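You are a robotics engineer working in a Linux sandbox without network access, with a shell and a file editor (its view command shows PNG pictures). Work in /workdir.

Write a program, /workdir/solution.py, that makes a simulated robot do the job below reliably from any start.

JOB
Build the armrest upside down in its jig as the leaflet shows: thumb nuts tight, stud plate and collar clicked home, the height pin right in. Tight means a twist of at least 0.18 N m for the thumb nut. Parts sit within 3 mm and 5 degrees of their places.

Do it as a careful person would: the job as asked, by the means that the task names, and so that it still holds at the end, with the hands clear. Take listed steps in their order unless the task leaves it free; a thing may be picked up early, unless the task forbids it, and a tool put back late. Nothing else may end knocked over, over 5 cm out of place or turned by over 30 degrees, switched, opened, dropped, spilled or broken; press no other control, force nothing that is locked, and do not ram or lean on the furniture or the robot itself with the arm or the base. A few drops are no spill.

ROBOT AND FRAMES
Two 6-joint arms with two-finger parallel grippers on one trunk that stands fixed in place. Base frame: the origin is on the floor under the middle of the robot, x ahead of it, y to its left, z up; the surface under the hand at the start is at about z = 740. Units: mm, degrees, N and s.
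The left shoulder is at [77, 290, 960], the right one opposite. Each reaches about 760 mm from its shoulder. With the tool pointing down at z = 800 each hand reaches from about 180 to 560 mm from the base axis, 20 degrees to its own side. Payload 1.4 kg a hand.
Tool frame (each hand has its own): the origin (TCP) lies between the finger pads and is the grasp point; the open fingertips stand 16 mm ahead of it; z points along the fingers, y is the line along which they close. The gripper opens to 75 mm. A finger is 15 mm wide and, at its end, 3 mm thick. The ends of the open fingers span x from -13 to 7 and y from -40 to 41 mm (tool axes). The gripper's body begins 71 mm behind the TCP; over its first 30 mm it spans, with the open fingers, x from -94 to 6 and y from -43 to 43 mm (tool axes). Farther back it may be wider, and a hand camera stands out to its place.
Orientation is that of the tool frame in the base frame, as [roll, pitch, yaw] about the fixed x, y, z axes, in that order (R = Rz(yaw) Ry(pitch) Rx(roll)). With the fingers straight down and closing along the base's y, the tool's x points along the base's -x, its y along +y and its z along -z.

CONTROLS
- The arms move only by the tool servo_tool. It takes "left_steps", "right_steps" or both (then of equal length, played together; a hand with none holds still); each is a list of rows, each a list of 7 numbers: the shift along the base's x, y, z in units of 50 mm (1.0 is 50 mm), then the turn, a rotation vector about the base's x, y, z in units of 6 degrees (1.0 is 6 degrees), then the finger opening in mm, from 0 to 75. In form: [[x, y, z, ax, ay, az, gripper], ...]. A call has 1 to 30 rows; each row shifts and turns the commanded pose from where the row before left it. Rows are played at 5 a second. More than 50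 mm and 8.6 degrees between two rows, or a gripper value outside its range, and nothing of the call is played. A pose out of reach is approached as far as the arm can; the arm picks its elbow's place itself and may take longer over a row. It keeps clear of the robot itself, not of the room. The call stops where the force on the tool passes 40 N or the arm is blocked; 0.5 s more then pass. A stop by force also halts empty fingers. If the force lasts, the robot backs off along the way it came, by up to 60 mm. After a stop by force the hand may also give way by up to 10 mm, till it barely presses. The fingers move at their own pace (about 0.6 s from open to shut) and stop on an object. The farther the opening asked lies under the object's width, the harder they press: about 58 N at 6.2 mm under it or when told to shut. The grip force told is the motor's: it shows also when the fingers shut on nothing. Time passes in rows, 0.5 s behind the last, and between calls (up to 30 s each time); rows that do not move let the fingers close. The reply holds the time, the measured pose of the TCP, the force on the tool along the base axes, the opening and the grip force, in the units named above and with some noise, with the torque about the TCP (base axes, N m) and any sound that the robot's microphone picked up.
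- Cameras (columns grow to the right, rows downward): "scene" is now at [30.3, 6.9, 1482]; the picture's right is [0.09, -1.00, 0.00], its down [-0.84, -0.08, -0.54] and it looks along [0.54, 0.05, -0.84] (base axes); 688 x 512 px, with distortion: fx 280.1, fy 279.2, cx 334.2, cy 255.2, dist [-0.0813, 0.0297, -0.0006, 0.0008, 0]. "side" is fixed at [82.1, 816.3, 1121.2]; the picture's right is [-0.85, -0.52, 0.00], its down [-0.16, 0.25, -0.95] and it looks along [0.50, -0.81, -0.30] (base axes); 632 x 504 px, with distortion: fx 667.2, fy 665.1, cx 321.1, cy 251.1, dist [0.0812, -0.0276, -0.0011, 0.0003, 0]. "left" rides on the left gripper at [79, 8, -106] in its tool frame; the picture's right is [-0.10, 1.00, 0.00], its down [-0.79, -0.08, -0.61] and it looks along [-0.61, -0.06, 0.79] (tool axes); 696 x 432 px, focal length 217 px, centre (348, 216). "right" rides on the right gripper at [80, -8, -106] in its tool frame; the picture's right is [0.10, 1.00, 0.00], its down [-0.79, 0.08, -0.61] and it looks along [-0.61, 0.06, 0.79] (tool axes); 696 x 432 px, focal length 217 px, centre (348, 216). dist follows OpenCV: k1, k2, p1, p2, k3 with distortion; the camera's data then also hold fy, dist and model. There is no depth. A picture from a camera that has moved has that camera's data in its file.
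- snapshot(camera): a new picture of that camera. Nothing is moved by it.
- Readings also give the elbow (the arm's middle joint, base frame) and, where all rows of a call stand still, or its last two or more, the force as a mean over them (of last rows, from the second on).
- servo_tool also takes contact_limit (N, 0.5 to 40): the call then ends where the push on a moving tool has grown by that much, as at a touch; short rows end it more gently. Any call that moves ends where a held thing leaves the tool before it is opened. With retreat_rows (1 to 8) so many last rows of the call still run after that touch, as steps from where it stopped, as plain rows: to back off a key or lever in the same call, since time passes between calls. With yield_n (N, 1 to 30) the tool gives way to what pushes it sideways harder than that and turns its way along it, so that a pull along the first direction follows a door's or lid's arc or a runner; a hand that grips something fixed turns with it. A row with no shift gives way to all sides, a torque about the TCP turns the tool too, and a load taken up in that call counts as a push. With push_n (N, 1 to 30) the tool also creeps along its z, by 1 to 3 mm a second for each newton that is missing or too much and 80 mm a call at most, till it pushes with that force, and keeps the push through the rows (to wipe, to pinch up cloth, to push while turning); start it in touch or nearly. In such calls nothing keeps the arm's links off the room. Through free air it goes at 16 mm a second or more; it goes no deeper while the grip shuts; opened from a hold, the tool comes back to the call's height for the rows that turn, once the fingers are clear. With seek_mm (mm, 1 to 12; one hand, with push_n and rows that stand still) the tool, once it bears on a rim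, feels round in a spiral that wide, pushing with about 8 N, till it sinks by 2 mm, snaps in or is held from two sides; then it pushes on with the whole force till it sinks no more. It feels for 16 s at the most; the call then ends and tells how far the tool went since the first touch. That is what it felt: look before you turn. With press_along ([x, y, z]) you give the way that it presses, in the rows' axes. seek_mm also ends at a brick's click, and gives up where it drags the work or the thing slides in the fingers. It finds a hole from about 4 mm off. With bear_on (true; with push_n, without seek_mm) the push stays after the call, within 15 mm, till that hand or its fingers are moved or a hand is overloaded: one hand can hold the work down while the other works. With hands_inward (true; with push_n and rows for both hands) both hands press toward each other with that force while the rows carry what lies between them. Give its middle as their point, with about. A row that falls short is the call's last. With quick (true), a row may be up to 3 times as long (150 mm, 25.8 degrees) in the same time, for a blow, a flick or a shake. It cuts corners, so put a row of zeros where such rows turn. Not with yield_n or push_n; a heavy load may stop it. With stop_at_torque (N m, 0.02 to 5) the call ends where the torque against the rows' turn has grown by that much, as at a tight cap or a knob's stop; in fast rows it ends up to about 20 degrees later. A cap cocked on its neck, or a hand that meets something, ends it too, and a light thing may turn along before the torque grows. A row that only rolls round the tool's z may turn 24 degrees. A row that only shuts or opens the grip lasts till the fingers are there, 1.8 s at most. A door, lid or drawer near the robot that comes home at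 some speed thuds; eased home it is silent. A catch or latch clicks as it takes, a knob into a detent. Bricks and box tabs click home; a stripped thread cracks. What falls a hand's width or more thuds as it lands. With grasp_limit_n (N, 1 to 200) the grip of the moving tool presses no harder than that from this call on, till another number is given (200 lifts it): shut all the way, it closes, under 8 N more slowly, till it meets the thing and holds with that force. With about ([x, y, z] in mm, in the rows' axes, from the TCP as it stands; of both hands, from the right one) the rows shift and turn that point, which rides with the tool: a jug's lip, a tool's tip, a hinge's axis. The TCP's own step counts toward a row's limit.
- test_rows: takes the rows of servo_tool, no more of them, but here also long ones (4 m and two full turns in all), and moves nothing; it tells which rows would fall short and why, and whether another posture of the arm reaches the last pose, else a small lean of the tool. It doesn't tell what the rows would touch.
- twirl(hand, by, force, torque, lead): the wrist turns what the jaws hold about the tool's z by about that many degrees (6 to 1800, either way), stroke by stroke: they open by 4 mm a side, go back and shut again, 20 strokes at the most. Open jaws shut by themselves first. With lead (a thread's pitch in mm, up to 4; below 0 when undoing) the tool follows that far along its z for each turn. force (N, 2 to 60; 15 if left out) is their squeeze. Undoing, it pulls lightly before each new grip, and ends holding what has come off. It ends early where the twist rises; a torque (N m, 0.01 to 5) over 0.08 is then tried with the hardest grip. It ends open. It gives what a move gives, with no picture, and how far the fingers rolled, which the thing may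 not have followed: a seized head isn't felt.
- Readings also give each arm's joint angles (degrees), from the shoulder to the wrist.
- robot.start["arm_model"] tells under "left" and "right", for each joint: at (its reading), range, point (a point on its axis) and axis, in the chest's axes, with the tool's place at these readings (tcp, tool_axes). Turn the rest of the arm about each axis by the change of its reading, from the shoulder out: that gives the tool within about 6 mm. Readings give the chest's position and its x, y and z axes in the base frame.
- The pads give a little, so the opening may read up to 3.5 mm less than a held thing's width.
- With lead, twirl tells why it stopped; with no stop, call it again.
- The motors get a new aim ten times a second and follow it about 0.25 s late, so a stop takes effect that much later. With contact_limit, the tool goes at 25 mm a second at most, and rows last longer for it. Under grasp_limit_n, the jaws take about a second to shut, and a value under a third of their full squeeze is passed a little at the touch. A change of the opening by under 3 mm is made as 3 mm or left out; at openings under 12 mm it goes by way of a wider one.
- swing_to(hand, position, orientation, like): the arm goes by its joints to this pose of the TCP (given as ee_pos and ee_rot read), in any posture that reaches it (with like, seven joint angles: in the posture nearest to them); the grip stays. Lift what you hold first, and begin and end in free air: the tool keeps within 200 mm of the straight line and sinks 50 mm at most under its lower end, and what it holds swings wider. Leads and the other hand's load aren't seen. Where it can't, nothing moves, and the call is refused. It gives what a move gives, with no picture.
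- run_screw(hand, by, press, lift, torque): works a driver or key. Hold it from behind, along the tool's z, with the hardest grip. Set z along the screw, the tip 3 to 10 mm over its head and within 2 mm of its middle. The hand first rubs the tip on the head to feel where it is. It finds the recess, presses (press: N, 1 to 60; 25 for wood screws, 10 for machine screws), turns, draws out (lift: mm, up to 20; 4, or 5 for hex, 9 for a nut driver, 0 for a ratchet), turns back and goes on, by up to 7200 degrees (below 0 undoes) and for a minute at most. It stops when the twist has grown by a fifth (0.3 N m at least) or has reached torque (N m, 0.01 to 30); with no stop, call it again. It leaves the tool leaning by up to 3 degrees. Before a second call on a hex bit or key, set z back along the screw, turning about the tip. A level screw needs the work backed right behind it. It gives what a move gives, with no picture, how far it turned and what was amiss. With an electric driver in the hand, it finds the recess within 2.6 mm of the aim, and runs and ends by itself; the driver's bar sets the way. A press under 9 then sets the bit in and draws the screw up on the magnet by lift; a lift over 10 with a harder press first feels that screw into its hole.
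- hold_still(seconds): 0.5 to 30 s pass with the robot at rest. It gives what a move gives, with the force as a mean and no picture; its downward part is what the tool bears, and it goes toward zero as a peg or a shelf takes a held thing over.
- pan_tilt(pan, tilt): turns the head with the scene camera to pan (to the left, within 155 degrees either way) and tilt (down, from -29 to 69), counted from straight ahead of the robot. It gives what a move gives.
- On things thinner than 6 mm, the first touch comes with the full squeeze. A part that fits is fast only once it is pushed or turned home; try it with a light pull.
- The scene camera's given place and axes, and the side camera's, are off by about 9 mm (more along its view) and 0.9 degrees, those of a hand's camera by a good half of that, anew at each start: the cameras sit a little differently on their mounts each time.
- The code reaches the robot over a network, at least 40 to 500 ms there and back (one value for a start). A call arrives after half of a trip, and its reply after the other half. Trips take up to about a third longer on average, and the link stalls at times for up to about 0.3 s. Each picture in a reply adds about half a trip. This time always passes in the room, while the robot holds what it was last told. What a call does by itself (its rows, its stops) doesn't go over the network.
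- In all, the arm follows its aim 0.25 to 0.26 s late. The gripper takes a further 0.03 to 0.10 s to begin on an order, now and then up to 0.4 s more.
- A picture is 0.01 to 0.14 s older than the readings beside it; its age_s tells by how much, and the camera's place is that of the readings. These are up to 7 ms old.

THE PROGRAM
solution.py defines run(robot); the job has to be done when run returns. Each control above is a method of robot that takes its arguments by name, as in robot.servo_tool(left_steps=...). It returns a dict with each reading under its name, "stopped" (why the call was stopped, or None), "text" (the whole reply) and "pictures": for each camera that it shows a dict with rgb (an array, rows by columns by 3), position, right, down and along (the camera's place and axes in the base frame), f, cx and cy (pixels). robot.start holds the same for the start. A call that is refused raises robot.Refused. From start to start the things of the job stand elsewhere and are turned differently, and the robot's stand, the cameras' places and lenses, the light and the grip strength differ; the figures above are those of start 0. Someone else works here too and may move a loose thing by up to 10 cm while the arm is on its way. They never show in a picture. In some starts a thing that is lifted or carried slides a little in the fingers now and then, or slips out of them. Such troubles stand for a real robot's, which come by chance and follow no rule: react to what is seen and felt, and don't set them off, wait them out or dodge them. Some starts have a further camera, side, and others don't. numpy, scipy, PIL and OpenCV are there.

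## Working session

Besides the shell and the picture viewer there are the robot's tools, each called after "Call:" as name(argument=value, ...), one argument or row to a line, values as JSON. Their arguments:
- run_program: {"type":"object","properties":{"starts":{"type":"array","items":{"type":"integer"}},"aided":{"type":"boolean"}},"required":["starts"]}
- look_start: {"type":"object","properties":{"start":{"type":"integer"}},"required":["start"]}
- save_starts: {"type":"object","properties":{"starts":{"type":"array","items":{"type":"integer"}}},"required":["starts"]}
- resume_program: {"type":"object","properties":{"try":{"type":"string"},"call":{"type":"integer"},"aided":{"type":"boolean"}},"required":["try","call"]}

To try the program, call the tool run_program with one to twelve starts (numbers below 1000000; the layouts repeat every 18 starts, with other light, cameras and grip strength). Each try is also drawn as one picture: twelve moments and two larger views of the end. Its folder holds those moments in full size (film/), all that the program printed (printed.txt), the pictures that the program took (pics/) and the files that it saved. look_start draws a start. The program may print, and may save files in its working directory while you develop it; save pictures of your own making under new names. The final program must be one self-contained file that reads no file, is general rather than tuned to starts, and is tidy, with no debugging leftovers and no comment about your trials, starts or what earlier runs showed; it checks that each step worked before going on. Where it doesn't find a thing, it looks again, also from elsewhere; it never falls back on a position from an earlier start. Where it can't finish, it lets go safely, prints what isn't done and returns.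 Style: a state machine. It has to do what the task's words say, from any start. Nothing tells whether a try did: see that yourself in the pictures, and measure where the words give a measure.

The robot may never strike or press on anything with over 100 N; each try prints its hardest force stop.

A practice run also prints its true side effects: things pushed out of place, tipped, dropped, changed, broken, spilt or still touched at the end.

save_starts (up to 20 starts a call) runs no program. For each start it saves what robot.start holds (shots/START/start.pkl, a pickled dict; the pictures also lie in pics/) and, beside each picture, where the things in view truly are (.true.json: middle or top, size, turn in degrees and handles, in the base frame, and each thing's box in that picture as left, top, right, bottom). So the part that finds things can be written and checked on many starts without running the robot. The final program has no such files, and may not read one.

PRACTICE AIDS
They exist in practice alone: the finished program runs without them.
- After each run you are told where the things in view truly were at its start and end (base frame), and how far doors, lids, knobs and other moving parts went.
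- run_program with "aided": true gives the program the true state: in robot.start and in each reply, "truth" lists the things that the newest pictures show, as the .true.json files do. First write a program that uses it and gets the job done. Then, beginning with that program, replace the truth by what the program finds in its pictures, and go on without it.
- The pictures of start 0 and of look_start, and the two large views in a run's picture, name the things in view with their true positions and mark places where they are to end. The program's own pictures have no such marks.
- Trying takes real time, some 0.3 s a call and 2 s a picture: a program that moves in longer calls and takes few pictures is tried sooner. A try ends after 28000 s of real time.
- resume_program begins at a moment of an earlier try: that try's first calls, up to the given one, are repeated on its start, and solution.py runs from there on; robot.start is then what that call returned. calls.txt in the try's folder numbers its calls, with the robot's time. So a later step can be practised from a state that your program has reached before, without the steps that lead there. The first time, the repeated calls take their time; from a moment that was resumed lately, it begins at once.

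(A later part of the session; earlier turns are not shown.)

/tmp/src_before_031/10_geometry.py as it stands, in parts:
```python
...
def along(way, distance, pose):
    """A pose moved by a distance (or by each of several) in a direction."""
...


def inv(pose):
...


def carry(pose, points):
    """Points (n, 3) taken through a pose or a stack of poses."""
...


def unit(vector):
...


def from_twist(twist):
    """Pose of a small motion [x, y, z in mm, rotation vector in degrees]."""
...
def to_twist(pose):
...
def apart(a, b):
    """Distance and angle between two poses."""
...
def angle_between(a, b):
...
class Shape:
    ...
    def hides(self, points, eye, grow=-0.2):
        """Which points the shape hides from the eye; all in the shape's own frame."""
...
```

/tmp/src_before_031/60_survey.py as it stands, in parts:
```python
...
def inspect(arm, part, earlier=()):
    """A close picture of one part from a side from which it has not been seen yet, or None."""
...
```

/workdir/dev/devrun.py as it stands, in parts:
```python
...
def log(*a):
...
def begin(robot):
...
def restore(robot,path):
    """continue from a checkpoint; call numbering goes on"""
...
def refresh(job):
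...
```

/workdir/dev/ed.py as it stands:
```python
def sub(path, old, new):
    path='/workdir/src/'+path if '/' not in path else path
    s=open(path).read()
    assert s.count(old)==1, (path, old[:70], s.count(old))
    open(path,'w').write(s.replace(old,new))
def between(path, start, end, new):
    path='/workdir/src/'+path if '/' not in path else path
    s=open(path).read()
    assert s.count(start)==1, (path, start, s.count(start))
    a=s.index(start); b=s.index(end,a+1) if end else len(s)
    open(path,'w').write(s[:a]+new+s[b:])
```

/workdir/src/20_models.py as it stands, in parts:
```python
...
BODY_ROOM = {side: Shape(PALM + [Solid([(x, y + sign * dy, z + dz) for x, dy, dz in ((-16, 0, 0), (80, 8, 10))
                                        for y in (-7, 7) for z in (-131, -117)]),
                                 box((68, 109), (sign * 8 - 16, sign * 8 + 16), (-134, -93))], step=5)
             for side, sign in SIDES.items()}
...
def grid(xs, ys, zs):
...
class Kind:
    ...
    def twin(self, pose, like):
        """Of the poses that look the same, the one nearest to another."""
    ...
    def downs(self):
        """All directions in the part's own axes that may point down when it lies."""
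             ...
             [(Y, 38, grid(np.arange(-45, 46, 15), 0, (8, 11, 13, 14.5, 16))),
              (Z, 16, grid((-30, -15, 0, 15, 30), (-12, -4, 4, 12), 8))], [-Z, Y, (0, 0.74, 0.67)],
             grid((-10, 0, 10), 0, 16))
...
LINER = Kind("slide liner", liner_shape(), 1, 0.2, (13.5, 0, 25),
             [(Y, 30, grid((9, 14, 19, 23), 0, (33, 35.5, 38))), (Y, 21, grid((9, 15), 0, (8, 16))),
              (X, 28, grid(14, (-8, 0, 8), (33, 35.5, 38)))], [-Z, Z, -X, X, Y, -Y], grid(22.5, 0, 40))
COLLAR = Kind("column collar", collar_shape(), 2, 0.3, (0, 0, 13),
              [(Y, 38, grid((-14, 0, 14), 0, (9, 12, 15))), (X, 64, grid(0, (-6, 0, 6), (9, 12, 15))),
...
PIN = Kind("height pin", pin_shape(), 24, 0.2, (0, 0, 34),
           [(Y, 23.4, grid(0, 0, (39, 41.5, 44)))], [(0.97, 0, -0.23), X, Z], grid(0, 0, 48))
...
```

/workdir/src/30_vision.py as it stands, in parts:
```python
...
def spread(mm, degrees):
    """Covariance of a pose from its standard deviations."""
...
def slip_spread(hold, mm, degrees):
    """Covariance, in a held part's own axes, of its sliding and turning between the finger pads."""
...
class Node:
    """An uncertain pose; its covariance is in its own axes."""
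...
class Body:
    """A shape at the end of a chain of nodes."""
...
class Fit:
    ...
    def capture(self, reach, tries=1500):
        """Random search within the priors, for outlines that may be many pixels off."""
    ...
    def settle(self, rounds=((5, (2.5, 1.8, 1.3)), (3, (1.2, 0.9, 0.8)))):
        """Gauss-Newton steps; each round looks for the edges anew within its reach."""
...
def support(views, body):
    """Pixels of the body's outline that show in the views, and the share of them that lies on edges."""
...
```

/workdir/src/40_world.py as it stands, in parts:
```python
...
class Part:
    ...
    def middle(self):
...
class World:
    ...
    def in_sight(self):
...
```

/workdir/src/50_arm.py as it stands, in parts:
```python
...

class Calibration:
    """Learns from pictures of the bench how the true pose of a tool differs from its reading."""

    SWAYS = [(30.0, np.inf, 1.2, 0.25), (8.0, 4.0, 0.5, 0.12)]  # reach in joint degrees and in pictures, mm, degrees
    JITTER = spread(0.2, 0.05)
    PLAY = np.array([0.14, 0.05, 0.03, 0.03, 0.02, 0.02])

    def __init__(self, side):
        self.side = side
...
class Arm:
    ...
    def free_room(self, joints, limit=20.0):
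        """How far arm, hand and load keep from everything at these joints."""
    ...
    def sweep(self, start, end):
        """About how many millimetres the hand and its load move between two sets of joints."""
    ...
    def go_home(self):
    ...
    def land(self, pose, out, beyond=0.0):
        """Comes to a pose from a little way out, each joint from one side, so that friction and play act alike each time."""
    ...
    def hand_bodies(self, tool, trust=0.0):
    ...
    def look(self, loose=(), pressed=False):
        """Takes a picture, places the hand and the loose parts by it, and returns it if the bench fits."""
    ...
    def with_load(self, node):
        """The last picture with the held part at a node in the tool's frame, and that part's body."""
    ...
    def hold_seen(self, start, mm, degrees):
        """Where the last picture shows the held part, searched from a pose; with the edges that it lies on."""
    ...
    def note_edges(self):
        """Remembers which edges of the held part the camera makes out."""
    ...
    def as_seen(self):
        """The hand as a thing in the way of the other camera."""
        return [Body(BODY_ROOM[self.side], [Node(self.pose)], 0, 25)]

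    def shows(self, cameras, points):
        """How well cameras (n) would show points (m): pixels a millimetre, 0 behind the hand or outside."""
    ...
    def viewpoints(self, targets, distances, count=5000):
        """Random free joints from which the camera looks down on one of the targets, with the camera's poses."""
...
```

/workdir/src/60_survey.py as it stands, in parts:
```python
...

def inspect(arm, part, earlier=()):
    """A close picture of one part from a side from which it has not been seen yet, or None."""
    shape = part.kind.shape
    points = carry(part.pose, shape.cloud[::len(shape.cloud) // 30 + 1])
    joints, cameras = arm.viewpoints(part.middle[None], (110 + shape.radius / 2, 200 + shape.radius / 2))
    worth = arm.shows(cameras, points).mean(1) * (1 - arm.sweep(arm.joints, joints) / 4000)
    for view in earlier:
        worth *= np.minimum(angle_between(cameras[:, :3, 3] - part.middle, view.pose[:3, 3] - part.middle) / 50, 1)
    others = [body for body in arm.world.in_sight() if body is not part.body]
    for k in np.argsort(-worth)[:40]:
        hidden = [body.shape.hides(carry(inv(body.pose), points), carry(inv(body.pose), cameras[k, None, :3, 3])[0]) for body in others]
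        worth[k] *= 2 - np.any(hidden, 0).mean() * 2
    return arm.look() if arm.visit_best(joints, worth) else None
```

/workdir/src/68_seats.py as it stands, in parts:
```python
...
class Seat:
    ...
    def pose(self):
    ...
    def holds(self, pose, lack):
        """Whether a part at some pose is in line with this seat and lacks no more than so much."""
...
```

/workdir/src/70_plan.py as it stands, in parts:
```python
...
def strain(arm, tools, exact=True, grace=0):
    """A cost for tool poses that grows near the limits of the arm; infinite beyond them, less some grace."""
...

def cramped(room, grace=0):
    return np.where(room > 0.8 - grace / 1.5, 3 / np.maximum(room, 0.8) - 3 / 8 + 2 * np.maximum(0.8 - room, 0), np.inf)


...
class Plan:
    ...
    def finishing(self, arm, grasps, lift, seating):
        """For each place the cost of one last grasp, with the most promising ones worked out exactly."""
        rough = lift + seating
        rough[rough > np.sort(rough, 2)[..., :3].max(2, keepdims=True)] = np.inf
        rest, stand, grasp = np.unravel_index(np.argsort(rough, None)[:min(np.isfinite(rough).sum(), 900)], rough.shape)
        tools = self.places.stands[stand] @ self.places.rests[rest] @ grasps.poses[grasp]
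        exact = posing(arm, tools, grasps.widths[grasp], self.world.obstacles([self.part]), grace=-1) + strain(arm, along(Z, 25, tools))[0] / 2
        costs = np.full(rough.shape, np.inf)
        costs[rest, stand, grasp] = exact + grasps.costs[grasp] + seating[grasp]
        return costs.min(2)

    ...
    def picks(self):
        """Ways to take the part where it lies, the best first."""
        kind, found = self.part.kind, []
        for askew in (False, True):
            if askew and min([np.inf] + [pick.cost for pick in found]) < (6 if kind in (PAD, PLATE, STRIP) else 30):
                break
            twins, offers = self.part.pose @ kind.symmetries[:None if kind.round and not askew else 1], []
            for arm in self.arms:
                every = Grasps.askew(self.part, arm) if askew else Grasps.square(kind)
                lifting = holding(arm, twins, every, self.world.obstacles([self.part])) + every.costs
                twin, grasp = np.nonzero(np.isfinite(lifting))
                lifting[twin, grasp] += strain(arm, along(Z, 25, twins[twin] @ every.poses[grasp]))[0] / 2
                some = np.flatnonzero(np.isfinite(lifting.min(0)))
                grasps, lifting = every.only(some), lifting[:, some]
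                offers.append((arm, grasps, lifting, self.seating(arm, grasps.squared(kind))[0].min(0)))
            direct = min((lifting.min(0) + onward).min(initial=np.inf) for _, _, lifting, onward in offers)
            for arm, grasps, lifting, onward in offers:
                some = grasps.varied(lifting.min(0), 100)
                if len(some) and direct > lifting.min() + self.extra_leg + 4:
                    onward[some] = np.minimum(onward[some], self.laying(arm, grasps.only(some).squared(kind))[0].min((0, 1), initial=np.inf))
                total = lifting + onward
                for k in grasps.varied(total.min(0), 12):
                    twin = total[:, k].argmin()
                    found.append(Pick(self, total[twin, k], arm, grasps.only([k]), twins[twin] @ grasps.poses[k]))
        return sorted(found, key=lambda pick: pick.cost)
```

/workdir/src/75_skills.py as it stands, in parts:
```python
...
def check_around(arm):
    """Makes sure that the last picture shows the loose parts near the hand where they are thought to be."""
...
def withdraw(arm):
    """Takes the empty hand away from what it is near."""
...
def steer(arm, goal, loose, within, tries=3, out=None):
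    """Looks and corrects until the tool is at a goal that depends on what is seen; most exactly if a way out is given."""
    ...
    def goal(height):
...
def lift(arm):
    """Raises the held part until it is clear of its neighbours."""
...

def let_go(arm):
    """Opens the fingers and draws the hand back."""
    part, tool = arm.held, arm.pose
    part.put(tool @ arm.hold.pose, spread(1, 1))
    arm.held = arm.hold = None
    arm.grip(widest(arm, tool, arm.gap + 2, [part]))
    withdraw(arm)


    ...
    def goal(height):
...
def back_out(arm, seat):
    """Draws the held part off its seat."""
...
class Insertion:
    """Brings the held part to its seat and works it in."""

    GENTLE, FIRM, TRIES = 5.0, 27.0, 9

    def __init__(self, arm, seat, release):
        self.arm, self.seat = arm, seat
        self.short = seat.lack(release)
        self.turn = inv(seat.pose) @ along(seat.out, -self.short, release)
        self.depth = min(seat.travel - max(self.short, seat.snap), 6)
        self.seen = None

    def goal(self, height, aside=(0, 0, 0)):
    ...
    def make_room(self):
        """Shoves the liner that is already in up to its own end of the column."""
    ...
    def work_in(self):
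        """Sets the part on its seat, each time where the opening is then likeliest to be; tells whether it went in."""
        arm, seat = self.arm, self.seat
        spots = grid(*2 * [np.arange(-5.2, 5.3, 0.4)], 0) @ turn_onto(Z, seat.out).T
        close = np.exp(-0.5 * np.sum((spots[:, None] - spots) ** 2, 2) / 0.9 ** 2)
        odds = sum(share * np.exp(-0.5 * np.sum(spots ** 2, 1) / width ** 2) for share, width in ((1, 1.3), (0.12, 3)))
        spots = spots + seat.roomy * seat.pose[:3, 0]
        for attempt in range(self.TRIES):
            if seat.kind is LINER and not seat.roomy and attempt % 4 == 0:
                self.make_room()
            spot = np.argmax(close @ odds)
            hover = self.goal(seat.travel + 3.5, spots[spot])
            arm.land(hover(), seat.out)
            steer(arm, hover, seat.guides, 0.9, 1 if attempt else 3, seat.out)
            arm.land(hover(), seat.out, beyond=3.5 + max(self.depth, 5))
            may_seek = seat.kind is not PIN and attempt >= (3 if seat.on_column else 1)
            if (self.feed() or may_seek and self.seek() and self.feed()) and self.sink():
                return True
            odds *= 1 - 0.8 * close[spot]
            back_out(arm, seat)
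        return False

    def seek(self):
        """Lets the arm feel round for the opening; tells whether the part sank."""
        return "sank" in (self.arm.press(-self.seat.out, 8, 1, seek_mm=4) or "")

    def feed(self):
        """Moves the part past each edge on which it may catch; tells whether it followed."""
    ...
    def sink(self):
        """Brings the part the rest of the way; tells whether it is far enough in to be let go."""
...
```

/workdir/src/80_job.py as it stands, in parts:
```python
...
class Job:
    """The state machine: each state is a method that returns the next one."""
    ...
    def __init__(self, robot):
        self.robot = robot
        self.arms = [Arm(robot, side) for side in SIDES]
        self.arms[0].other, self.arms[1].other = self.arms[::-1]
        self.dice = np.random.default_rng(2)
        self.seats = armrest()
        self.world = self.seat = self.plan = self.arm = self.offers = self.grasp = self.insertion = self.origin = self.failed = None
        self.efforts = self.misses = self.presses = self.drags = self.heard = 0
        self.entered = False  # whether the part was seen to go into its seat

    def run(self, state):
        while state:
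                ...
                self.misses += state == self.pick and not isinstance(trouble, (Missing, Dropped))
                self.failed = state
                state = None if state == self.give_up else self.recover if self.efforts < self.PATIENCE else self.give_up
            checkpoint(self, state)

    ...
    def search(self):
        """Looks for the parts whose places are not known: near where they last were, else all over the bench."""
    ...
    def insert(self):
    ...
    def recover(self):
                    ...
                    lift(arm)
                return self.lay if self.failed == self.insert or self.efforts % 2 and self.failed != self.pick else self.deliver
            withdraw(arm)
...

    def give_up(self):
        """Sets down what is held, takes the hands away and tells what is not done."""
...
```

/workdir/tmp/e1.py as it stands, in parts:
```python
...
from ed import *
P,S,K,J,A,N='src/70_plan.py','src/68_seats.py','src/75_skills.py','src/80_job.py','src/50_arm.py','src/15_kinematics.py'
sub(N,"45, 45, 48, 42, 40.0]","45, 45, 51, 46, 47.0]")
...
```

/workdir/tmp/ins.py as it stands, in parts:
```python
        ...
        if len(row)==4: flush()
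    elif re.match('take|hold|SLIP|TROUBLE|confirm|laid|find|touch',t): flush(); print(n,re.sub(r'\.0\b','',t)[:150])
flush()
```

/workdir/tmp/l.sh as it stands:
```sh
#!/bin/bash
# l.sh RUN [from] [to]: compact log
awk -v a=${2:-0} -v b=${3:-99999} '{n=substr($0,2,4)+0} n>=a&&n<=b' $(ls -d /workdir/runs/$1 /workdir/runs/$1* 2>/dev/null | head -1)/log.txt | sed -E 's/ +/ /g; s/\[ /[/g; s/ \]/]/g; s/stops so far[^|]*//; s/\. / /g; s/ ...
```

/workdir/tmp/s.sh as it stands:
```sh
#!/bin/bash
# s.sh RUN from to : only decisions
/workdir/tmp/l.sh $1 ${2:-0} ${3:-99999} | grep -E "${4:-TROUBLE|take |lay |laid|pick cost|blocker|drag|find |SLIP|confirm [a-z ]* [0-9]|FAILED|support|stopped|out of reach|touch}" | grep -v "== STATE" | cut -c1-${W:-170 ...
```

```bash
cd /workdir; W=210 tmp/l.sh 035_start42 97 102 | grep -v "look \|shares"; W=210 tmp/l.sh 035_start44 146 151 | grep -v "look \|shares"; W=210 tmp/l.sh 035_start44 180 182| grep -v "look \|shares"; echo; W=210 tmp/l.sh 035_start42 771 776 | grep -v "look \|shares"; W=210 tmp/l.sh 035_start44 1063 1065 | grep -v "look \|shares"; echo; W=210 tmp/l.sh 035_start35 576 578 | grep -v "look \|shares"; grep -A16 "^# 577 " runs/035_start35/raw.txt | grep -v "^left\|^chest\|^head\|^#" | cut -c1-200 | tail -7; W=170 tmp/l.sh 035_start33 955 960 | grep -v "look \|shares"
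```

```text
[97 198 45] at [-0.57 -0.16 -1.01]
[98 199 45] servo l 1 [0 0 0 0 0 0] g 0.0 -> [447.7 231.7 774.2] F [0 0.2 1.1] T [-0.01 -0.02 0.06] gap 15.6 53.1 
[99 199 45] hold [0.44 0.14 2.05 0.6 0.31 -0.24] bias [0.01 0.59 0.07 0.44 -0.06 0.64] False
[100 201 45] servo l 4 [0.26 0.01 20.61 0 -0.08 -0.01] g 0.0 -> [448.8 231.8 791.8] F [-0.9 0.1 -1.7] T [0 -0.01 0] gap 15.6 53.2 
[101 201 45] == STATE deliver stud plate
[101 201 45] == STATE lay stud plate
[101 201 46] lay 14.22858261038724 [-250 -240 13.77 -0 -76.07 163.14]
[102 207 46] servo l 26 [-137.31 -470.9 -6.07 -30.71 -30.37 -78.36] g 0.0 -> [323.3 -232.1 812.2] F [-0.6 1.8 0.2] T [0 -0.01 0] gap 0.0 40.6 stopped in row 24 (left hand): the held thing left the tool; the com
[102 207 46] TROUBLE the stud plate has slipped out of the fingers 
[102 207 46] == STATE recover stud plate
[146 295 55] at [-0.17 -0.42 -0.56]
[147 297 55] servo l 1 [0 0 0 0 0 0] g 0.0 -> [468.8 330.5 776.9] F [-2 0.2 0.4] T [0.02 0 -0.03] gap 15.4 55.4 
[148 297 55] hold [-0.6 0.11 2.06 0.3 0.16 2.46] bias [-0.05 0.24 -0.02 -0.06 0.02 0.38] False
[149 298 55] servo l 4 [0.57 0.09 20.91 0.01 -0.13 0.01] g 0.0 -> [469.1 330.5 796.8] F [1.4 0.3 -2.8] T [0.04 -0.01 -0.03] gap 15.4 56.0 
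[150 298 55] == STATE deliver stud plate
[150 298 55] == STATE lay stud plate
[150 298 55] lay 14.828660497126364 [-235 195 13.77 -36.34 -43.31 92.88]
[151 304 55] servo l 30 [-147.89 -134.79 -14 46.48 48.43 177.79] g 0.0 -> [336.5 213.4 808.6] F [-0.1 0.7 0.3] T [-0.01 -0.03 0] gap 0.0 43.2 stopped in row 23 (left hand): the held thing left the tool; the com
[151 304 55] TROUBLE the stud plate has slipped out of the fingers 
[151 304 55] == STATE recover stud plate
[180 357 66] servo l 4 [0.66 0.08 20.69 -0.03 -0.13 0.01] g 0.0 -> [329.9 238.8 782.3] F [0.6 0.4 -2.4] T [0 0 0] gap 15.4 56.5 
[181 357 66] == STATE deliver stud plate
[181 357 66] == STATE lay stud plate
[181 357 66] lay 15.21788847604676 [-235 315 13.77 -49.48 -8.72 18.71]
[182 359 66] servo l 11 [-6.39 78.34 0.7 36.24 21.81 -15.88] g 0.0 -> [340.6 295.6 800] F [-0.9 0.3 -0.1] T [-0.03 -0.05 0.01] gap 0.0 42.7 stopped in row 6 (left hand): the held thing left the tool; the comman
[182 359 66] TROUBLE the stud plate has slipped out of the fingers 
[182 359 66] == STATE recover stud plate

[771 1565 173] at [-0.15 0.7 0.74]
[772 1566 173] servo r 1 [0 0 0 0 0 0] g 0.0 -> [613.9 -221.1 768] F [-0.5 -0.3 2.4] T [-0.02 0.03 -0.05] gap 20.6 52.3 
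[773 1566 173] hold [1 0.11 0.83 -0 -0.22 0] bias [0.04 -0.04 0.13 -0.09 -0.14 -0] False
[774 1568 173] servo r 5 [0.12 -0.01 25.7 0.01 -0.06 0.05] g 0.0 -> [613.3 -220.5 788.6] F [1.4 0.5 -2.3] T [-0.02 -0.03 -0.05] gap 20.6 53.6 
[775 1568 173] == STATE deliver spacer
[776 1571 173] servo r 10 [-59.24 149.55 65.94 -0.4 -0.5 39.08] g 0.0 -> [586.8 -139 856.4] F [0.6 0.1 -1.2] T [-0.01 -0.01 -0.04] gap 0.0 40.8 stopped in row 7 (right hand): the held thing left the tool; the c
[776 1571 173] TROUBLE the spacer has slipped out of the fingers 
[776 1571 173] == STATE recover spacer
[1063 1819 155] servo r 7 [0.53 -0.12 40.29 0.07 -0.03 0.01] g 0.0 -> [335.3 -208 825.7] F [0.7 -0.3 -1.2] T [0.02 -0.05 0] gap 28.9 55.6 
[1064 1819 156] == STATE deliver slide liner
[1065 1822 156] servo r 30 [171.13 170.74 102.36 59.9 -22.07 -152.68] g 0.0 -> [337.8 -138.6 821.7] F [2.1 1.3 -1.1] T [-0.01 0.02 0.03] gap 0.0 40.0 stopped in row 12 (right hand): the held thing left the tool
[1065 1822 156] TROUBLE the slide liner has slipped out of the fingers 
[1065 1822 156] == STATE recover slide liner

[576 997 80] == STATE deliver thumb nut
[577 998 81] servo r 15 [282.79 149.74 62.56 -1.31 0.49 8.81] g 0.0 -> [140.3 -452.2 802.6] F [0 -0.3 -1] T [-0.02 0 -0.02] gap 24.5 54.9 right hand out of reach, approached as far as the arm can: row 1 (row 1:
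[577 998 81] TROUBLE the right arm fell short 
[577 998 81] == STATE recover thumb nut
[577 998 81] == STATE deliver thumb nut
[578 1003 81] servo r 15 [282.79 149.84 62.56 -1.09 1.43 8.68] g 0.0 -> [423.8 -303.1 867.9] F [0.9 -0.4 0.1] T [-0.05 -0.06 0.01] gap 24.5 55.2 
right_ee_pos: [140.3, -452.2, 802.6]
right_ee_rot: [-177.7, -32.2, 103.8]
right_contact_force: [0.0, -0.3, -1.0]
right_torque: [-0.02, 0.0, -0.02]
right_finger_gap: 24.5
right_grip_force: 54.9
right_joint angles: [-66.8, 35.5, 0.0, 118.1, 58.7, 87.3, 8.0]
[955 2034 195] steer [-3.96 -4.13 -0.44] [0.2 0.51 0.42]
[955 2034 195] == STATE insert thumb nut
[956 2037 195] servo r 10 [4.66 1.75 -5.69 0.54 -0.21 0.25] g 0.0 -> [562.6 -67.3 852.5] F [5 0.5 0] T [-0.03 0.03 0] gap 25.4 53.6 
[957 2040 195] servo r 10 [1.45 0.57 0.81 0.51 -0.52 0.08] g 0.0 -> [563.9 -67 853.7] F [5 0.9 -0.4] T [-0.01 0.03 -0.01] gap 25.4 54.0 
[958 2040 195] steer [-3.05 -1.09 -0.87] [-0.27 0.08 0.02]
[959 2044 195] servo r 10 [2.89 0.58 0.39 0.11 -0.22 -0.17] g 0.0 -> [565.9 -66 853.3] F [6.1 1.7 -1.1] T [-0.05 0.03 0.01] gap 25.4 54.1 
[960 2044 196] steer [-3.37 -0.7 -1.76] [0.01 -0.21 0.49]
[960 2044 196] TROUBLE the right arm does not reach that far 
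[960 2044 196] == STATE recover thumb nut
```

```bash
cd /workdir; cat > tmp/t17.py <<'E'
import sys,re,glob; sys.path.insert(0,'/workdir/dev')
from lib import *
seen={}
for f in glob.glob('runs/03[25]*/log.txt'):
    for l in open(f):
        m=re.search(r'find ([a-z ]+) ([\d.]+) \[(.*)\]',l)
        if m and float(m[2])>6:
            k=next(k for k in KINDS if k.name==m[1]); p=from_twist(np.array(m[3].split(),float)); d=-p[2,:3]
            if k.round: d=np.array([np.hypot(*d[:2]),0,d[2]])
            a=angle_between(k.downs(),d).min()
            if a>3: print(f[5:16],k.name,m[2],d,round(a))
E
timeout 100 python tmp/t17.py; sed -n '/    def find(/,$p' src/62_detect.py
```

```text
035_start23 slide liner 17.2 [ 0.98  0.01 -0.18] 10
035_start23 seat bracket 30.0 [ 0.91  0.34 -0.22] 24
035_start42 seat bracket 30.6 [ 0.99  0.1  -0.  ] 6
035_start42 stud plate 16.0 [-0.    0.89  0.46] 14
035_start42 glide strip 30.1 [ 0.    0.25 -0.97] 15
035_start44 seat bracket 32.2 [-1.   -0.    0.07] 4
035_start44 slide liner 22.1 [ 0.99  0.01 -0.16] 9
035_start38 seat bracket 27.3 [ 0.    0.88 -0.47] 4
035_start33 glide strip 32.2 [ 0.19 -0.11 -0.97] 13
    def find(self, part, least, hints=()):
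        """Looks for one part and tells whether it was found."""
        kind, shape = part.kind, part.kind.shape

        def rate(poses, level):
            return sum(evidence.score(shape, poses, level, kind.material) for evidence in self.maps)

        poses, scores = evolve(np.concatenate([self.guesses(kind), np.reshape(hints, (-1, 4, 4))]), rate, shape, self.dice)
        poses, results = kind.face_up(poses[scores > 0.5 * scores[0]]), [(0, None, None)]
        while len(poses) and len(results) < 6:
            results.append(self.judge(part, poses[0], spread(2, 3)))
            level = kind.levelled(part.pose)
            if kind.differences(level, part.pose) < 9:
                merit, *rest = self.judge(part, level, upright_spread(level, 2, 0.3, 0.3, 3))
                results.append((1.08 * merit, *rest))
            poses = poses[kind.differences(poses, poses[0]) > 10]
        merit, pose, cov = max(results, key=lambda result: result[0])
        log('find', kind.name, round(merit, 1), None if pose is None else to_twist(pose))
        if merit < least:
            part.body = None
            return False
        part.put(*kind.settled(pose, cov))
        for evidence in self.maps:
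            evidence.view.bodies.append(part.body)
            evidence.cover([part.body])
        return True
```

```bash
cd /workdir; cat > tmp/e2.py <<'E'
import sys; sys.path.insert(0,'/workdir/dev')
from ed import *
P,S,K,J,A,M,V='src/70_plan.py','src/68_seats.py','src/75_skills.py','src/80_job.py','src/50_arm.py','src/20_models.py','src/60_survey.py'
sub(M,"[-Z, Y, (0, 0.74, 0.67)]","[-Z, Y, (0, 0.89, 0.455)]")
sub(M,"(33, 35.5, 38)))], [-Z, Z, -X, X, Y, -Y], grid(22.5, 0, 40))","(33, 35.5, 38)))],\n             [-Z, Z, -X, (1, 0, -0.16), (0, 1, -0.147), (0, -1, -0.147)], grid(22.5, 0, 40))")
sub(A,'''class Calibration:''','''class Shifted(Trouble):
    """The held part sits otherwise in the fingers than the plan took it to."""


class Calibration:''')
sub(A,'''        return [Body(BODY_ROOM[self.side], [Node(self.pose)], 0, 25)]''','''        tool = Node(self.pose)
        return self.hand_bodies(tool)[:2] + [Body(BODY_ROOM[self.side], [tool], 0, 8 if self.held else 25)]''')
between(V,"def inspect(","    return arm.look() if",'''def inspect(arm, part, earlier=(), farthest=200):
    """A close picture of one part from a side from which it has not been seen yet, or None."""
    shape = part.kind.shape
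    points = carry(part.pose, shape.cloud[::len(shape.cloud) // 30 + 1])
    joints, cameras = arm.viewpoints(part.middle[None], (110 + shape.radius / 2, farthest + shape.radius / 2))
    worth = arm.shows(cameras, points).mean(1) * (1 - arm.sweep(arm.joints, joints) / 4000)
    for view in earlier:
        sine = np.linalg.norm(np.cross(unit(cameras[:, :3, 3] - part.middle), unit(view.pose[:3, 3] - part.middle)), axis=1)
        worth *= np.minimum(sine / 0.8, 1)
    others = [body for body in arm.world.in_sight() + arm.other.as_seen() if body is not part.body]
    order = np.argsort(-worth)
    worth[order[80:]] = 0
    for k in order[:80]:
        hidden = [body.shape.hides(carry(inv(body.pose), points), carry(inv(body.pose), cameras[k, None, :3, 3])[0]) for body in others]
        worth[k] *= 1 - np.any(hidden, 0).mean()
''')
sub(K,'''def let_go(arm):''','''def second_look(arm):
    """Measures the hold with both hand cameras, since one alone tells little about what lies along its sight."""
    part, before = arm.held, arm.hold.pose
    first = arm.look()
    second = first and inspect(arm.other, part, [first], 280)
    arm.other.go_home()
    if not second:
        return
    fits = []
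    for mm, degrees in ((1.5, 2), (4, 6), (4, 15), (4, 30)):
        node = Node(before, slip_spread(before, mm, degrees) + spread(0.3, 0.3))
        own, body = arm.with_load(node)
        body.emphasis, beside = None, copy.copy(second)
        beside.bodies = [body if other is part.body else other for other in second.bodies]
        for _ in range(1 + (degrees > 10)):
            Fit([own, beside], [node]).capture(int(4 * mm))
        Fit([own, beside], [node]).settle()
        shown, share = support([beside], body)
        fits.append((support([own], body)[1] + share - 0.003 * degrees - 0.01 * mm, min(share, shown / 100), node.pose))
        log('  both', round(fits[-1][0], 2), round(shown), round(share, 2), to_twist(inv(before) @ part.kind.twin(node.pose, before)))
    _, share, hold = max(fits, key=lambda fit: fit[0])
    if share > 0.4:
        arm.hold, arm.emphasis = Node(part.kind.twin(hold, before)), None
        arm.shown = arm.hold_seen(arm.hold.pose, 0.7, 1.5)[0]
        arm.note_edges()
        log('SECOND', to_twist(inv(before) @ arm.hold.pose))


def let_go(arm):''')
sub(K,"        self.seen = None\n","        self.seen, self.hold = None, arm.hold.pose\n")
between(K,"        odds = sum(share","    def seek(",'''        odds = prior = sum(share * np.exp(-0.5 * np.sum(spots ** 2, 1) / width ** 2) for share, width in ((1, 1.3), (0.12, 3)))
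        spots = spots + seat.roomy * seat.pose[:3, 0]
        for attempt in range(self.TRIES):
            if attempt in self.SECOND_LOOKS and self.check_hold() > 1.2:
                odds = prior
            if seat.kind is LINER and not seat.roomy and attempt % 4 == 0:
                self.make_room()
            spot = np.argmax(close @ odds)
            hover = self.goal(seat.travel + 3.5, spots[spot])
            arm.land(hover(), seat.out)
            steer(arm, hover, seat.guides, 0.9, 1 if attempt else 3, seat.out)
            arm.land(hover(), seat.out, beyond=3.5 + max(self.depth, 5))
            may_seek = seat.kind is not PIN and attempt in self.SEEKS
            if (self.feed() or may_seek and self.seek() and self.feed()) and self.sink():
                return True
            odds = odds * (1 - 0.8 * close[spot])
            back_out(arm, seat)
            self.check_shift()
        return False

    def check_hold(self):
        """Looks at the hold with both cameras; gives the millimetres by which it was mistaken."""
        before = self.arm.hold.pose
        second_look(self.arm)
        self.check_shift()
        return apart(before, self.arm.hold.pose)[0]

    def check_shift(self):
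        """Calls for a new plan if the hand would now have to stand much otherwise than was planned."""
        distance, angle = apart(inv(self.hold), inv(self.seat.kind.twin(self.arm.hold.pose, self.hold)))
        if distance > 5 or angle > 6:
            raise Shifted(f"the {self.seat.kind.name} has shifted in the fingers")

''')
sub(K,"    GENTLE, FIRM, TRIES = 5.0, 27.0, 9\n","    GENTLE, FIRM = 5.0, 27.0  # N\n    TRIES, SECOND_LOOKS, SEEKS = 10, (0, 2, 5, 8), (4, 7, 9)\n")
sub(J,"self.origin = self.failed = None","self.origin = self.failed = self.trouble = None")
sub(J,"                self.failed = state\n","                self.failed, self.trouble = state, trouble\n")
sub(J,"                return self.lay if self.failed == self.insert or self.efforts % 2 and self.failed != self.pick else self.deliver","""                if self.failed == self.pick or isinstance(self.trouble, Shifted):
                    return self.deliver
                return self.lay if self.failed == self.insert or self.efforts % 2 else self.deliver""")
sub(P,'''                lifting[twin, grasp] += strain(arm, along(Z, 25, twins[twin] @ every.poses[grasp]))[0] / 2
''','''                lifting[twin, grasp] += taking(arm, twins[twin] @ every.poses[grasp])
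''')
sub(P,"grace=-1) + strain(arm, along(Z, 25, tools))[0] / 2","grace=-1) + taking(arm, tools)")
sub(P,'''def cramped(''','''def taking(arm, tools):
    """What a grasp costs besides its own pose: the lift, and a camera that sees the part at a grazing angle."""
    steepness = tools[:, 2, :3] @ unit(arm.mount.pose[:3, 3])
    return strain(arm, along(Z, 25, tools))[0] / 2 + 3 * np.maximum(0.6 - steepness, 0)


def cramped(''')
E
python tmp/e2.py; echo "Job.trouble=None" >> dev/devrun.py; ls runs/035_start42/cp | sed -n '28,44p' | tr '\n' ' '; grep -n "def apart" -A6 src/10_geometry.py
```

```text
0211_choose.pkl 0211_fetch.pkl 0211_pick.pkl 0226_deliver.pkl 0226_lay.pkl 0236_choose.pkl 0236_fetch.pkl 0247_search.pkl 0262_choose.pkl 0262_clear.pkl 0262_pick.pkl 0283_deliver.pkl 0283_lay.pkl 0293_choose.pkl 0293_pick.pkl 0313_deliver.pkl 0315_insert.pkl 56:def apart(a, b):
57-    """Distance and angle between two poses."""
58-    twist = to_twist(inv(a) @ b)
59-    return np.linalg.norm(twist[..., :3], axis=-1), np.linalg.norm(twist[..., 3:], axis=-1)
60-
61-
62-def angle_between(a, b):
```

```bash
cd /workdir; cat > tmp/e3.py <<'E'
import sys; sys.path.insert(0,'/workdir/dev')
from ed import *
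J='src/80_job.py'
between(J,"        for arm in self.arms:\n            if arm.held:\n                if self.plan.seat","    def give_up(",'''        arm = self.arm
        for empty in self.arms:
            if not empty.held:
                withdraw(empty)
        if not arm or not arm.held:
            if arm and arm.look():
                check_around(arm)
            return self.choose
        if self.plan.seat and self.seat.holds(arm.pose @ arm.hold.pose, self.seat.travel + 5):
            back_out(arm, self.seat)
        if arm.free_room(arm.joints[None])[0] < arm.MARGIN:
            lift(arm)
        arm.other.go_home()
        if self.failed == self.pick or isinstance(self.trouble, Shifted):
            return self.deliver
        return self.lay if self.failed == self.insert or self.efforts % 2 else self.deliver

''')
E
python tmp/e3.py; ls runs/035_start42/cp | grep -E "^03[6-9]"; cat > solution.py <<'E'
import sys; sys.path.insert(0,'/workdir/dev')
from devrun import *
def run(robot):
    robot=begin(robot)
    job,state=restore(robot,'/workdir/runs/035_start42/cp/0376_deliver*'); refresh(job)
    ch=Job.tighten
    def stop(s): return None
    Job.tighten=stop
    job.run(state)
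E
```

```text
0361_confirm.pkl
0362_choose.pkl
0362_pick.pkl
0377_deliver.pkl
0382_insert.pkl
```

```bash
cd /workdir; sed -i 's/0376_deliver/0377_deliver/' solution.py
```

```text
(no output)
```

Call:
resume_program(
  try="035_start42",
  call=377,
  aided=true,
)

```text
start 42: the program ran to its end; ended at 884 s after 154 calls; force stops 0; side effects: none; picture: runs/036_start42/film.png
truly, at the start (base frame, mm): arm pad middle [364.0, -2.0, 753.0], turned -137.0 degrees; glide strip middle [658.0, 275.0, 760.0], turned -91.0 degrees; arm column middle [591.0, 303.0, 796.0], turned -84.0 degrees; spacer middle [483.0, -255.0, 752.0], turned 41.0 degrees; slide liner middle [559.0, -216.0, 768.0], turned 77.0 degrees; spacer middle [618.0, -220.0, 752.0], turned 93.0 degrees; slide liner middle [481.0, -189.0, 768.0], turned -141.0 degrees; seat bracket middle [666.0, -177.0, 764.0], turned -67.0 degrees; height pin middle [643.0, -275.0, 770.0], turned -90.0 degrees; stud plate middle [465.0, 229.0, 767.0], turned 81.0 degrees; thumb nut middle [463.0, -315.0, 760.0], turned -90.0 degrees; thumb nut middle [463.0, -375.0, 760.0], turned -90.0 degrees; column collar middle [551.0, -289.0, 759.0], turned -94.0 degrees
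truly, at the end (base frame, mm): arm pad middle [559.0, -1.0, 765.0], turned 90.0 degrees; glide strip middle [559.0, -2.0, 792.0], turned -90.0 degrees; arm column middle [559.0, -1.0, 844.0], turned -90.0 degrees; spacer middle [559.0, 65.0, 806.0], turned 23.0 degrees; slide liner middle [352.0, -151.0, 760.0], turned 20.0 degrees; spacer middle [559.0, -66.0, 806.0], turned -118.0 degrees; slide liner middle [481.0, -189.0, 768.0], turned -141.0 degrees; seat bracket middle [666.0, -177.0, 764.0], turned -67.0 degrees; height pin middle [643.0, -275.0, 770.0], turned -90.0 degrees; stud plate middle [559.0, -1.0, 796.0], turned -90.0 degrees; thumb nut middle [463.0, -315.0, 760.0], turned -90.0 degrees; thumb nut middle [559.0, 65.0, 828.0], turned -94.0 degrees; column collar middle [551.0, -289.0, 759.0], turned -94.0 degrees; leaflet middle [872.0, 0.0, 873.0], turned -90.0 degrees; height lever middle [463.0, 595.0, 771.0], turned 180.0 degrees; lever paddle middle [523.0, 574.0, 768.0], turned 90.0 degrees
the spacer is in its place
the spacer has shifted in the fingers
the spacer is in its place
```

```bash
cd /workdir; sed -i "s/'take|hold|SLIP|/'take|hold|SECOND|SLIP|/" tmp/ins.py; python tmp/ins.py 036 "" | cut -c1-170 | head -50; W=130 tmp/s.sh 036_start42 0 9999 "both" | head -12
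```

```text
386 SECOND [-2.05 -0.85 -0.29 2.22 0.34 0.]
       393: 0.1 -0.6 13.5 T559,65,820/2 | 395: 0.0 -0.3 4.3 T559,64,811/2
398 confirm spacer 0.65 [0.41 0.05 -0.3 -0.2 0.15 -0.] [([559, 65, 806], 24, 0), ([618, -220, 752], 93, 0)]
398 take slide liner grasp [7.09 0. 43.83 0. 170. 0.] skew 0
409 hold [-0.33 -0.12 -0.27 -0.04 -0.11 -0.09] bias [-0.15 -0.03 0.05 -0.05 0.4 -0.01] False
421 laid 0.87 [-218.85 -155.41 -0. -0.01 -0.01 19.88] [([352, -151, 760], 20, 0), ([481, -189, 768], -141, 0)]
421 take spacer grasp [3.76 0. 18.34 -0. -160. -0.] skew 0
436 hold [-0.02 0.02 -0.03 -0.03 -0.12 -0.01] bias [0. 0.03 -0. -0.02 0.01 0.] False
445 SECOND [0.06 0.66 -0.12 11.87 -1.38 0.]
445 TROUBLE the spacer has shifted in the fingers 
       460: 0.8 0.1 18.0 T560,-66,824/13 | 466: -0.6 0.9 14.3 T559,-68,821/12 | 468: 0.2 1.0 1.9 T559,-67,808/12
471 confirm spacer 0.83 [0.43 1.2 6.17 -0.16 0.04 -0.] [([558, 65, 806], 23, 0), ([558, -67, 806], -118, 0)]
473 confirm spacer 0.58 [0.75 0.99 0.08 -0.35 -0.2 -0.] [([558, 65, 806], 23, 0), ([558, -67, 806], -118, 0)]
473 take thumb nut grasp [8.43 0. 25.07 163.14 0. -76.07] skew 0
490 hold [-1.87 -0.27 0.99 -0.03 -0.2 0.03] bias [-0.55 0.13 -0.29 0.43 1.82 -0.] False
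       508: 0.2 -0.3 8.7 T560,64,831/0 | 514: 1.2 -1.7 10.0 T561,66,832/0 | 524: 0.8 0.4 7.4 T559,65,830/0 | 527: 0.7 0.6 5.8 T559,65,828/0
531 confirm thumb nut 0.84 [0.32 -0.37 5.21 -0.16 -0.05 0.] [([463, -315, 760], -90, 0), ([559, 65, 828], -94, 0)]
[386 656 2] both 1.24 71 0.6 [-1.9 -1.15 -0.16 -0.16 0.24 0]
[386 656 2] both 1.21 71 0.62 [-2.04 -1.05 -0.16 0 0.1 -0]
[386 656 2] both 1.25 71 0.63 [-2.05 -0.85 -0.29 2.22 0.34 0]
[386 656 2] both 1.21 71 0.64 [-2.05 -0.78 -0.23 2.75 0.54 -0]
[445 749 21] both 1.11 125 0.51 [-0.32 -0.24 -1.14 2.56 0.02 0]
[445 749 21] both 1.11 124 0.57 [-0.02 -2.42 6.17 -1.36 0.06 0]
[445 749 21] both 1.15 123 0.52 [0.06 0.66 -0.12 11.87 -1.38 0]
[445 749 21] both 1.13 126 0.56 [-0.21 0.5 -0.32 11.12 -0.6 0]
[453 760 23] both 0.98 123 0.32 [-0.22 -0.23 -0.13 -2.14 -0.12 -0]
[453 760 23] both 0.94 134 0.34 [-0.25 -0.53 -0.22 -5.99 -0.36 0]
[453 760 23] both 0.94 138 0.4 [-1.01 0.6 -2.3 4.67 2.54 -0]
[453 760 23] both 0.82 132 0.34 [-0.55 0.87 -2.32 5.32 1.22 0]
```

```bash
cd /workdir; W=130 tmp/l.sh 036_start42 490 525 | grep -E "both|look|LOOK|SECOND" | head -22; ls runs/036_start42/views | tr '\n' ' ' | cut -c1-600; cat tmp/p.py | head -20
```

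```text
[490 811 28] look right q0.70 miss [0.16 -0.13 0.01 -0.07 -0 -0.01]
[492 813 28] look right q0.72 miss [-0.13 0.07 0.18 -0.04 -0.01 -0.09]
[495 824 29] look right q0.65 miss [0.2 -0.11 -0.1 -0.05 0.02 -0.06]
[496 824 29] look right q0.65 miss [0.08 -0.03 -0.03 -0.01 0.01 -0.02]
[498 828 30] look left q0.64 miss [0.07 -0.48 -0.69 -0.27 0.14 -0.08]
[499 832 30] both 0.83 0 0.0 [-0.25 0.03 -0.37 0.52 2.19 0]
[499 832 30] both 0.82 0 0.0 [0.86 -0.24 -0.47 0.37 2.42 0]
[499 832 30] both 0.8 0 0.0 [1.14 -0.35 -0.5 0.3 2.33 -0]
[499 832 30] both 0.76 0 0.0 [0.95 -0.28 -0.52 0.38 2.55 0]
[502 837 30] look right q0.66 miss [0.07 0.28 -0.44 -0.03 0.01 -0.02]
[504 840 30] look right q0.68 miss [0.52 -0.34 0.49 -0 0.05 -0.07]
[506 843 30] look right q0.66 miss [-0.56 -0.28 -0.11 -0.05 -0.02 0.03]
[508 847 31] look right q0.69 miss [-0.43 0.29 -0.98 0 -0.11 0.04]
[512 854 31] look right q0.68 miss [0.45 0.04 0.25 0.08 0.05 0.02]
[514 858 31] look right q0.67 miss [-0.9 -0.2 -0.42 -0.08 -0.08 -0]
[516 859 31] look right q0.66 miss [-0.23 0.17 -0.24 -0.03 0.03 -0.02]
[518 862 32] look left q0.69 miss [-0.27 -0.27 -0.72 -0.07 -0.05 -0.16]
[519 865 32] both 1.48 18 0.76 [0.65 -0.28 -0.06 0.14 0.88 -0]
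[519 865 32] both 1.49 18 0.75 [1.11 -0.33 -0.36 0.68 2.05 0]
[519 865 32] both 1.41 21 0.68 [0.97 -0.4 -0.47 0.81 2.74 0]
[519 865 32] both 1.4 18 0.78 [0.78 -0.46 -0.3 0.43 2.25 0]
[522 871 32] look right q0.69 miss [-0.06 -0.38 0.35 0.05 0.02 0.02]
0382.pkl 0383.pkl 0385.pkl 0389.pkl 0391.pkl 0393.pkl 0395.pkl 0398.pkl 0401.pkl 0403.pkl 0405.pkl 0407.pkl 0409.pkl 0411.pkl 0413.pkl 0416.pkl 0418.pkl 0421.pkl 0425.pkl 0428.pkl 0430.pkl 0432.pkl 0434.pkl 0436.pkl 0438.pkl 0441.pkl 0442.pkl 0444.pkl 0447.pkl 0449.pkl 0450.pkl 0452.pkl 0456.pkl 0458.pkl 0460.pkl 0464.pkl 0466.pkl 0468.pkl 0471.pkl 0473.pkl 0476.pkl 0478.pkl 0480.pkl 0482.pkl 0484.pkl 0486.pkl 0488.pkl 0490.pkl 0492.pkl 0495.pkl 0496.pkl 0498.pkl 0502.pkl 0504.pkl 0506.pkl 0508.pkl 0512.pkl 0514.pkl 0516.pkl 0518.pkl 0522.pkl 0524.pkl 0527.pkl 0531.pkl 
import sys,glob; sys.path.insert(0,'dev')
from lib import *
# p.py kindname scale radius run:n ...   crops round the nearest body of that kind, raw above, overlay below
kind=eval(sys.argv[1]); s=float(sys.argv[2]); r=int(sys.argv[3]); cols=[]
for a in sys.argv[4:]:
    run,ns=a.split(':'); run=glob.glob(f'runs/{run}')+glob.glob(f'runs/{run}*')
    for n in ns.split(','):
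        v=undump(f'{run[0]}/views/{int(n):04d}.pkl')
        b=min((b for b in v.bodies if b.shape is kind.shape),key=lambda b:np.linalg.norm(b.pose[:3,3]-v.chain[0].pose[:3,3]))
        bx=[int(x) for x in around(v,carry(b.pose,[kind.shape.centre])[0],r)]; bx[2]=bx[0]+2*r; bx[3]=bx[1]+2*r
        im=np.vstack([overlay(v,bx,s,gamma=.7,raw=True),overlay(v,bx,s,gamma=.7,bodies=[b])]).copy(); cv2.putText(im,n,(4,14),0,.5,(255,255,0),1); cols.append(im)
cv2.imwrite('tmp/a.png',np.hstack(cols)[...,::-1])
```

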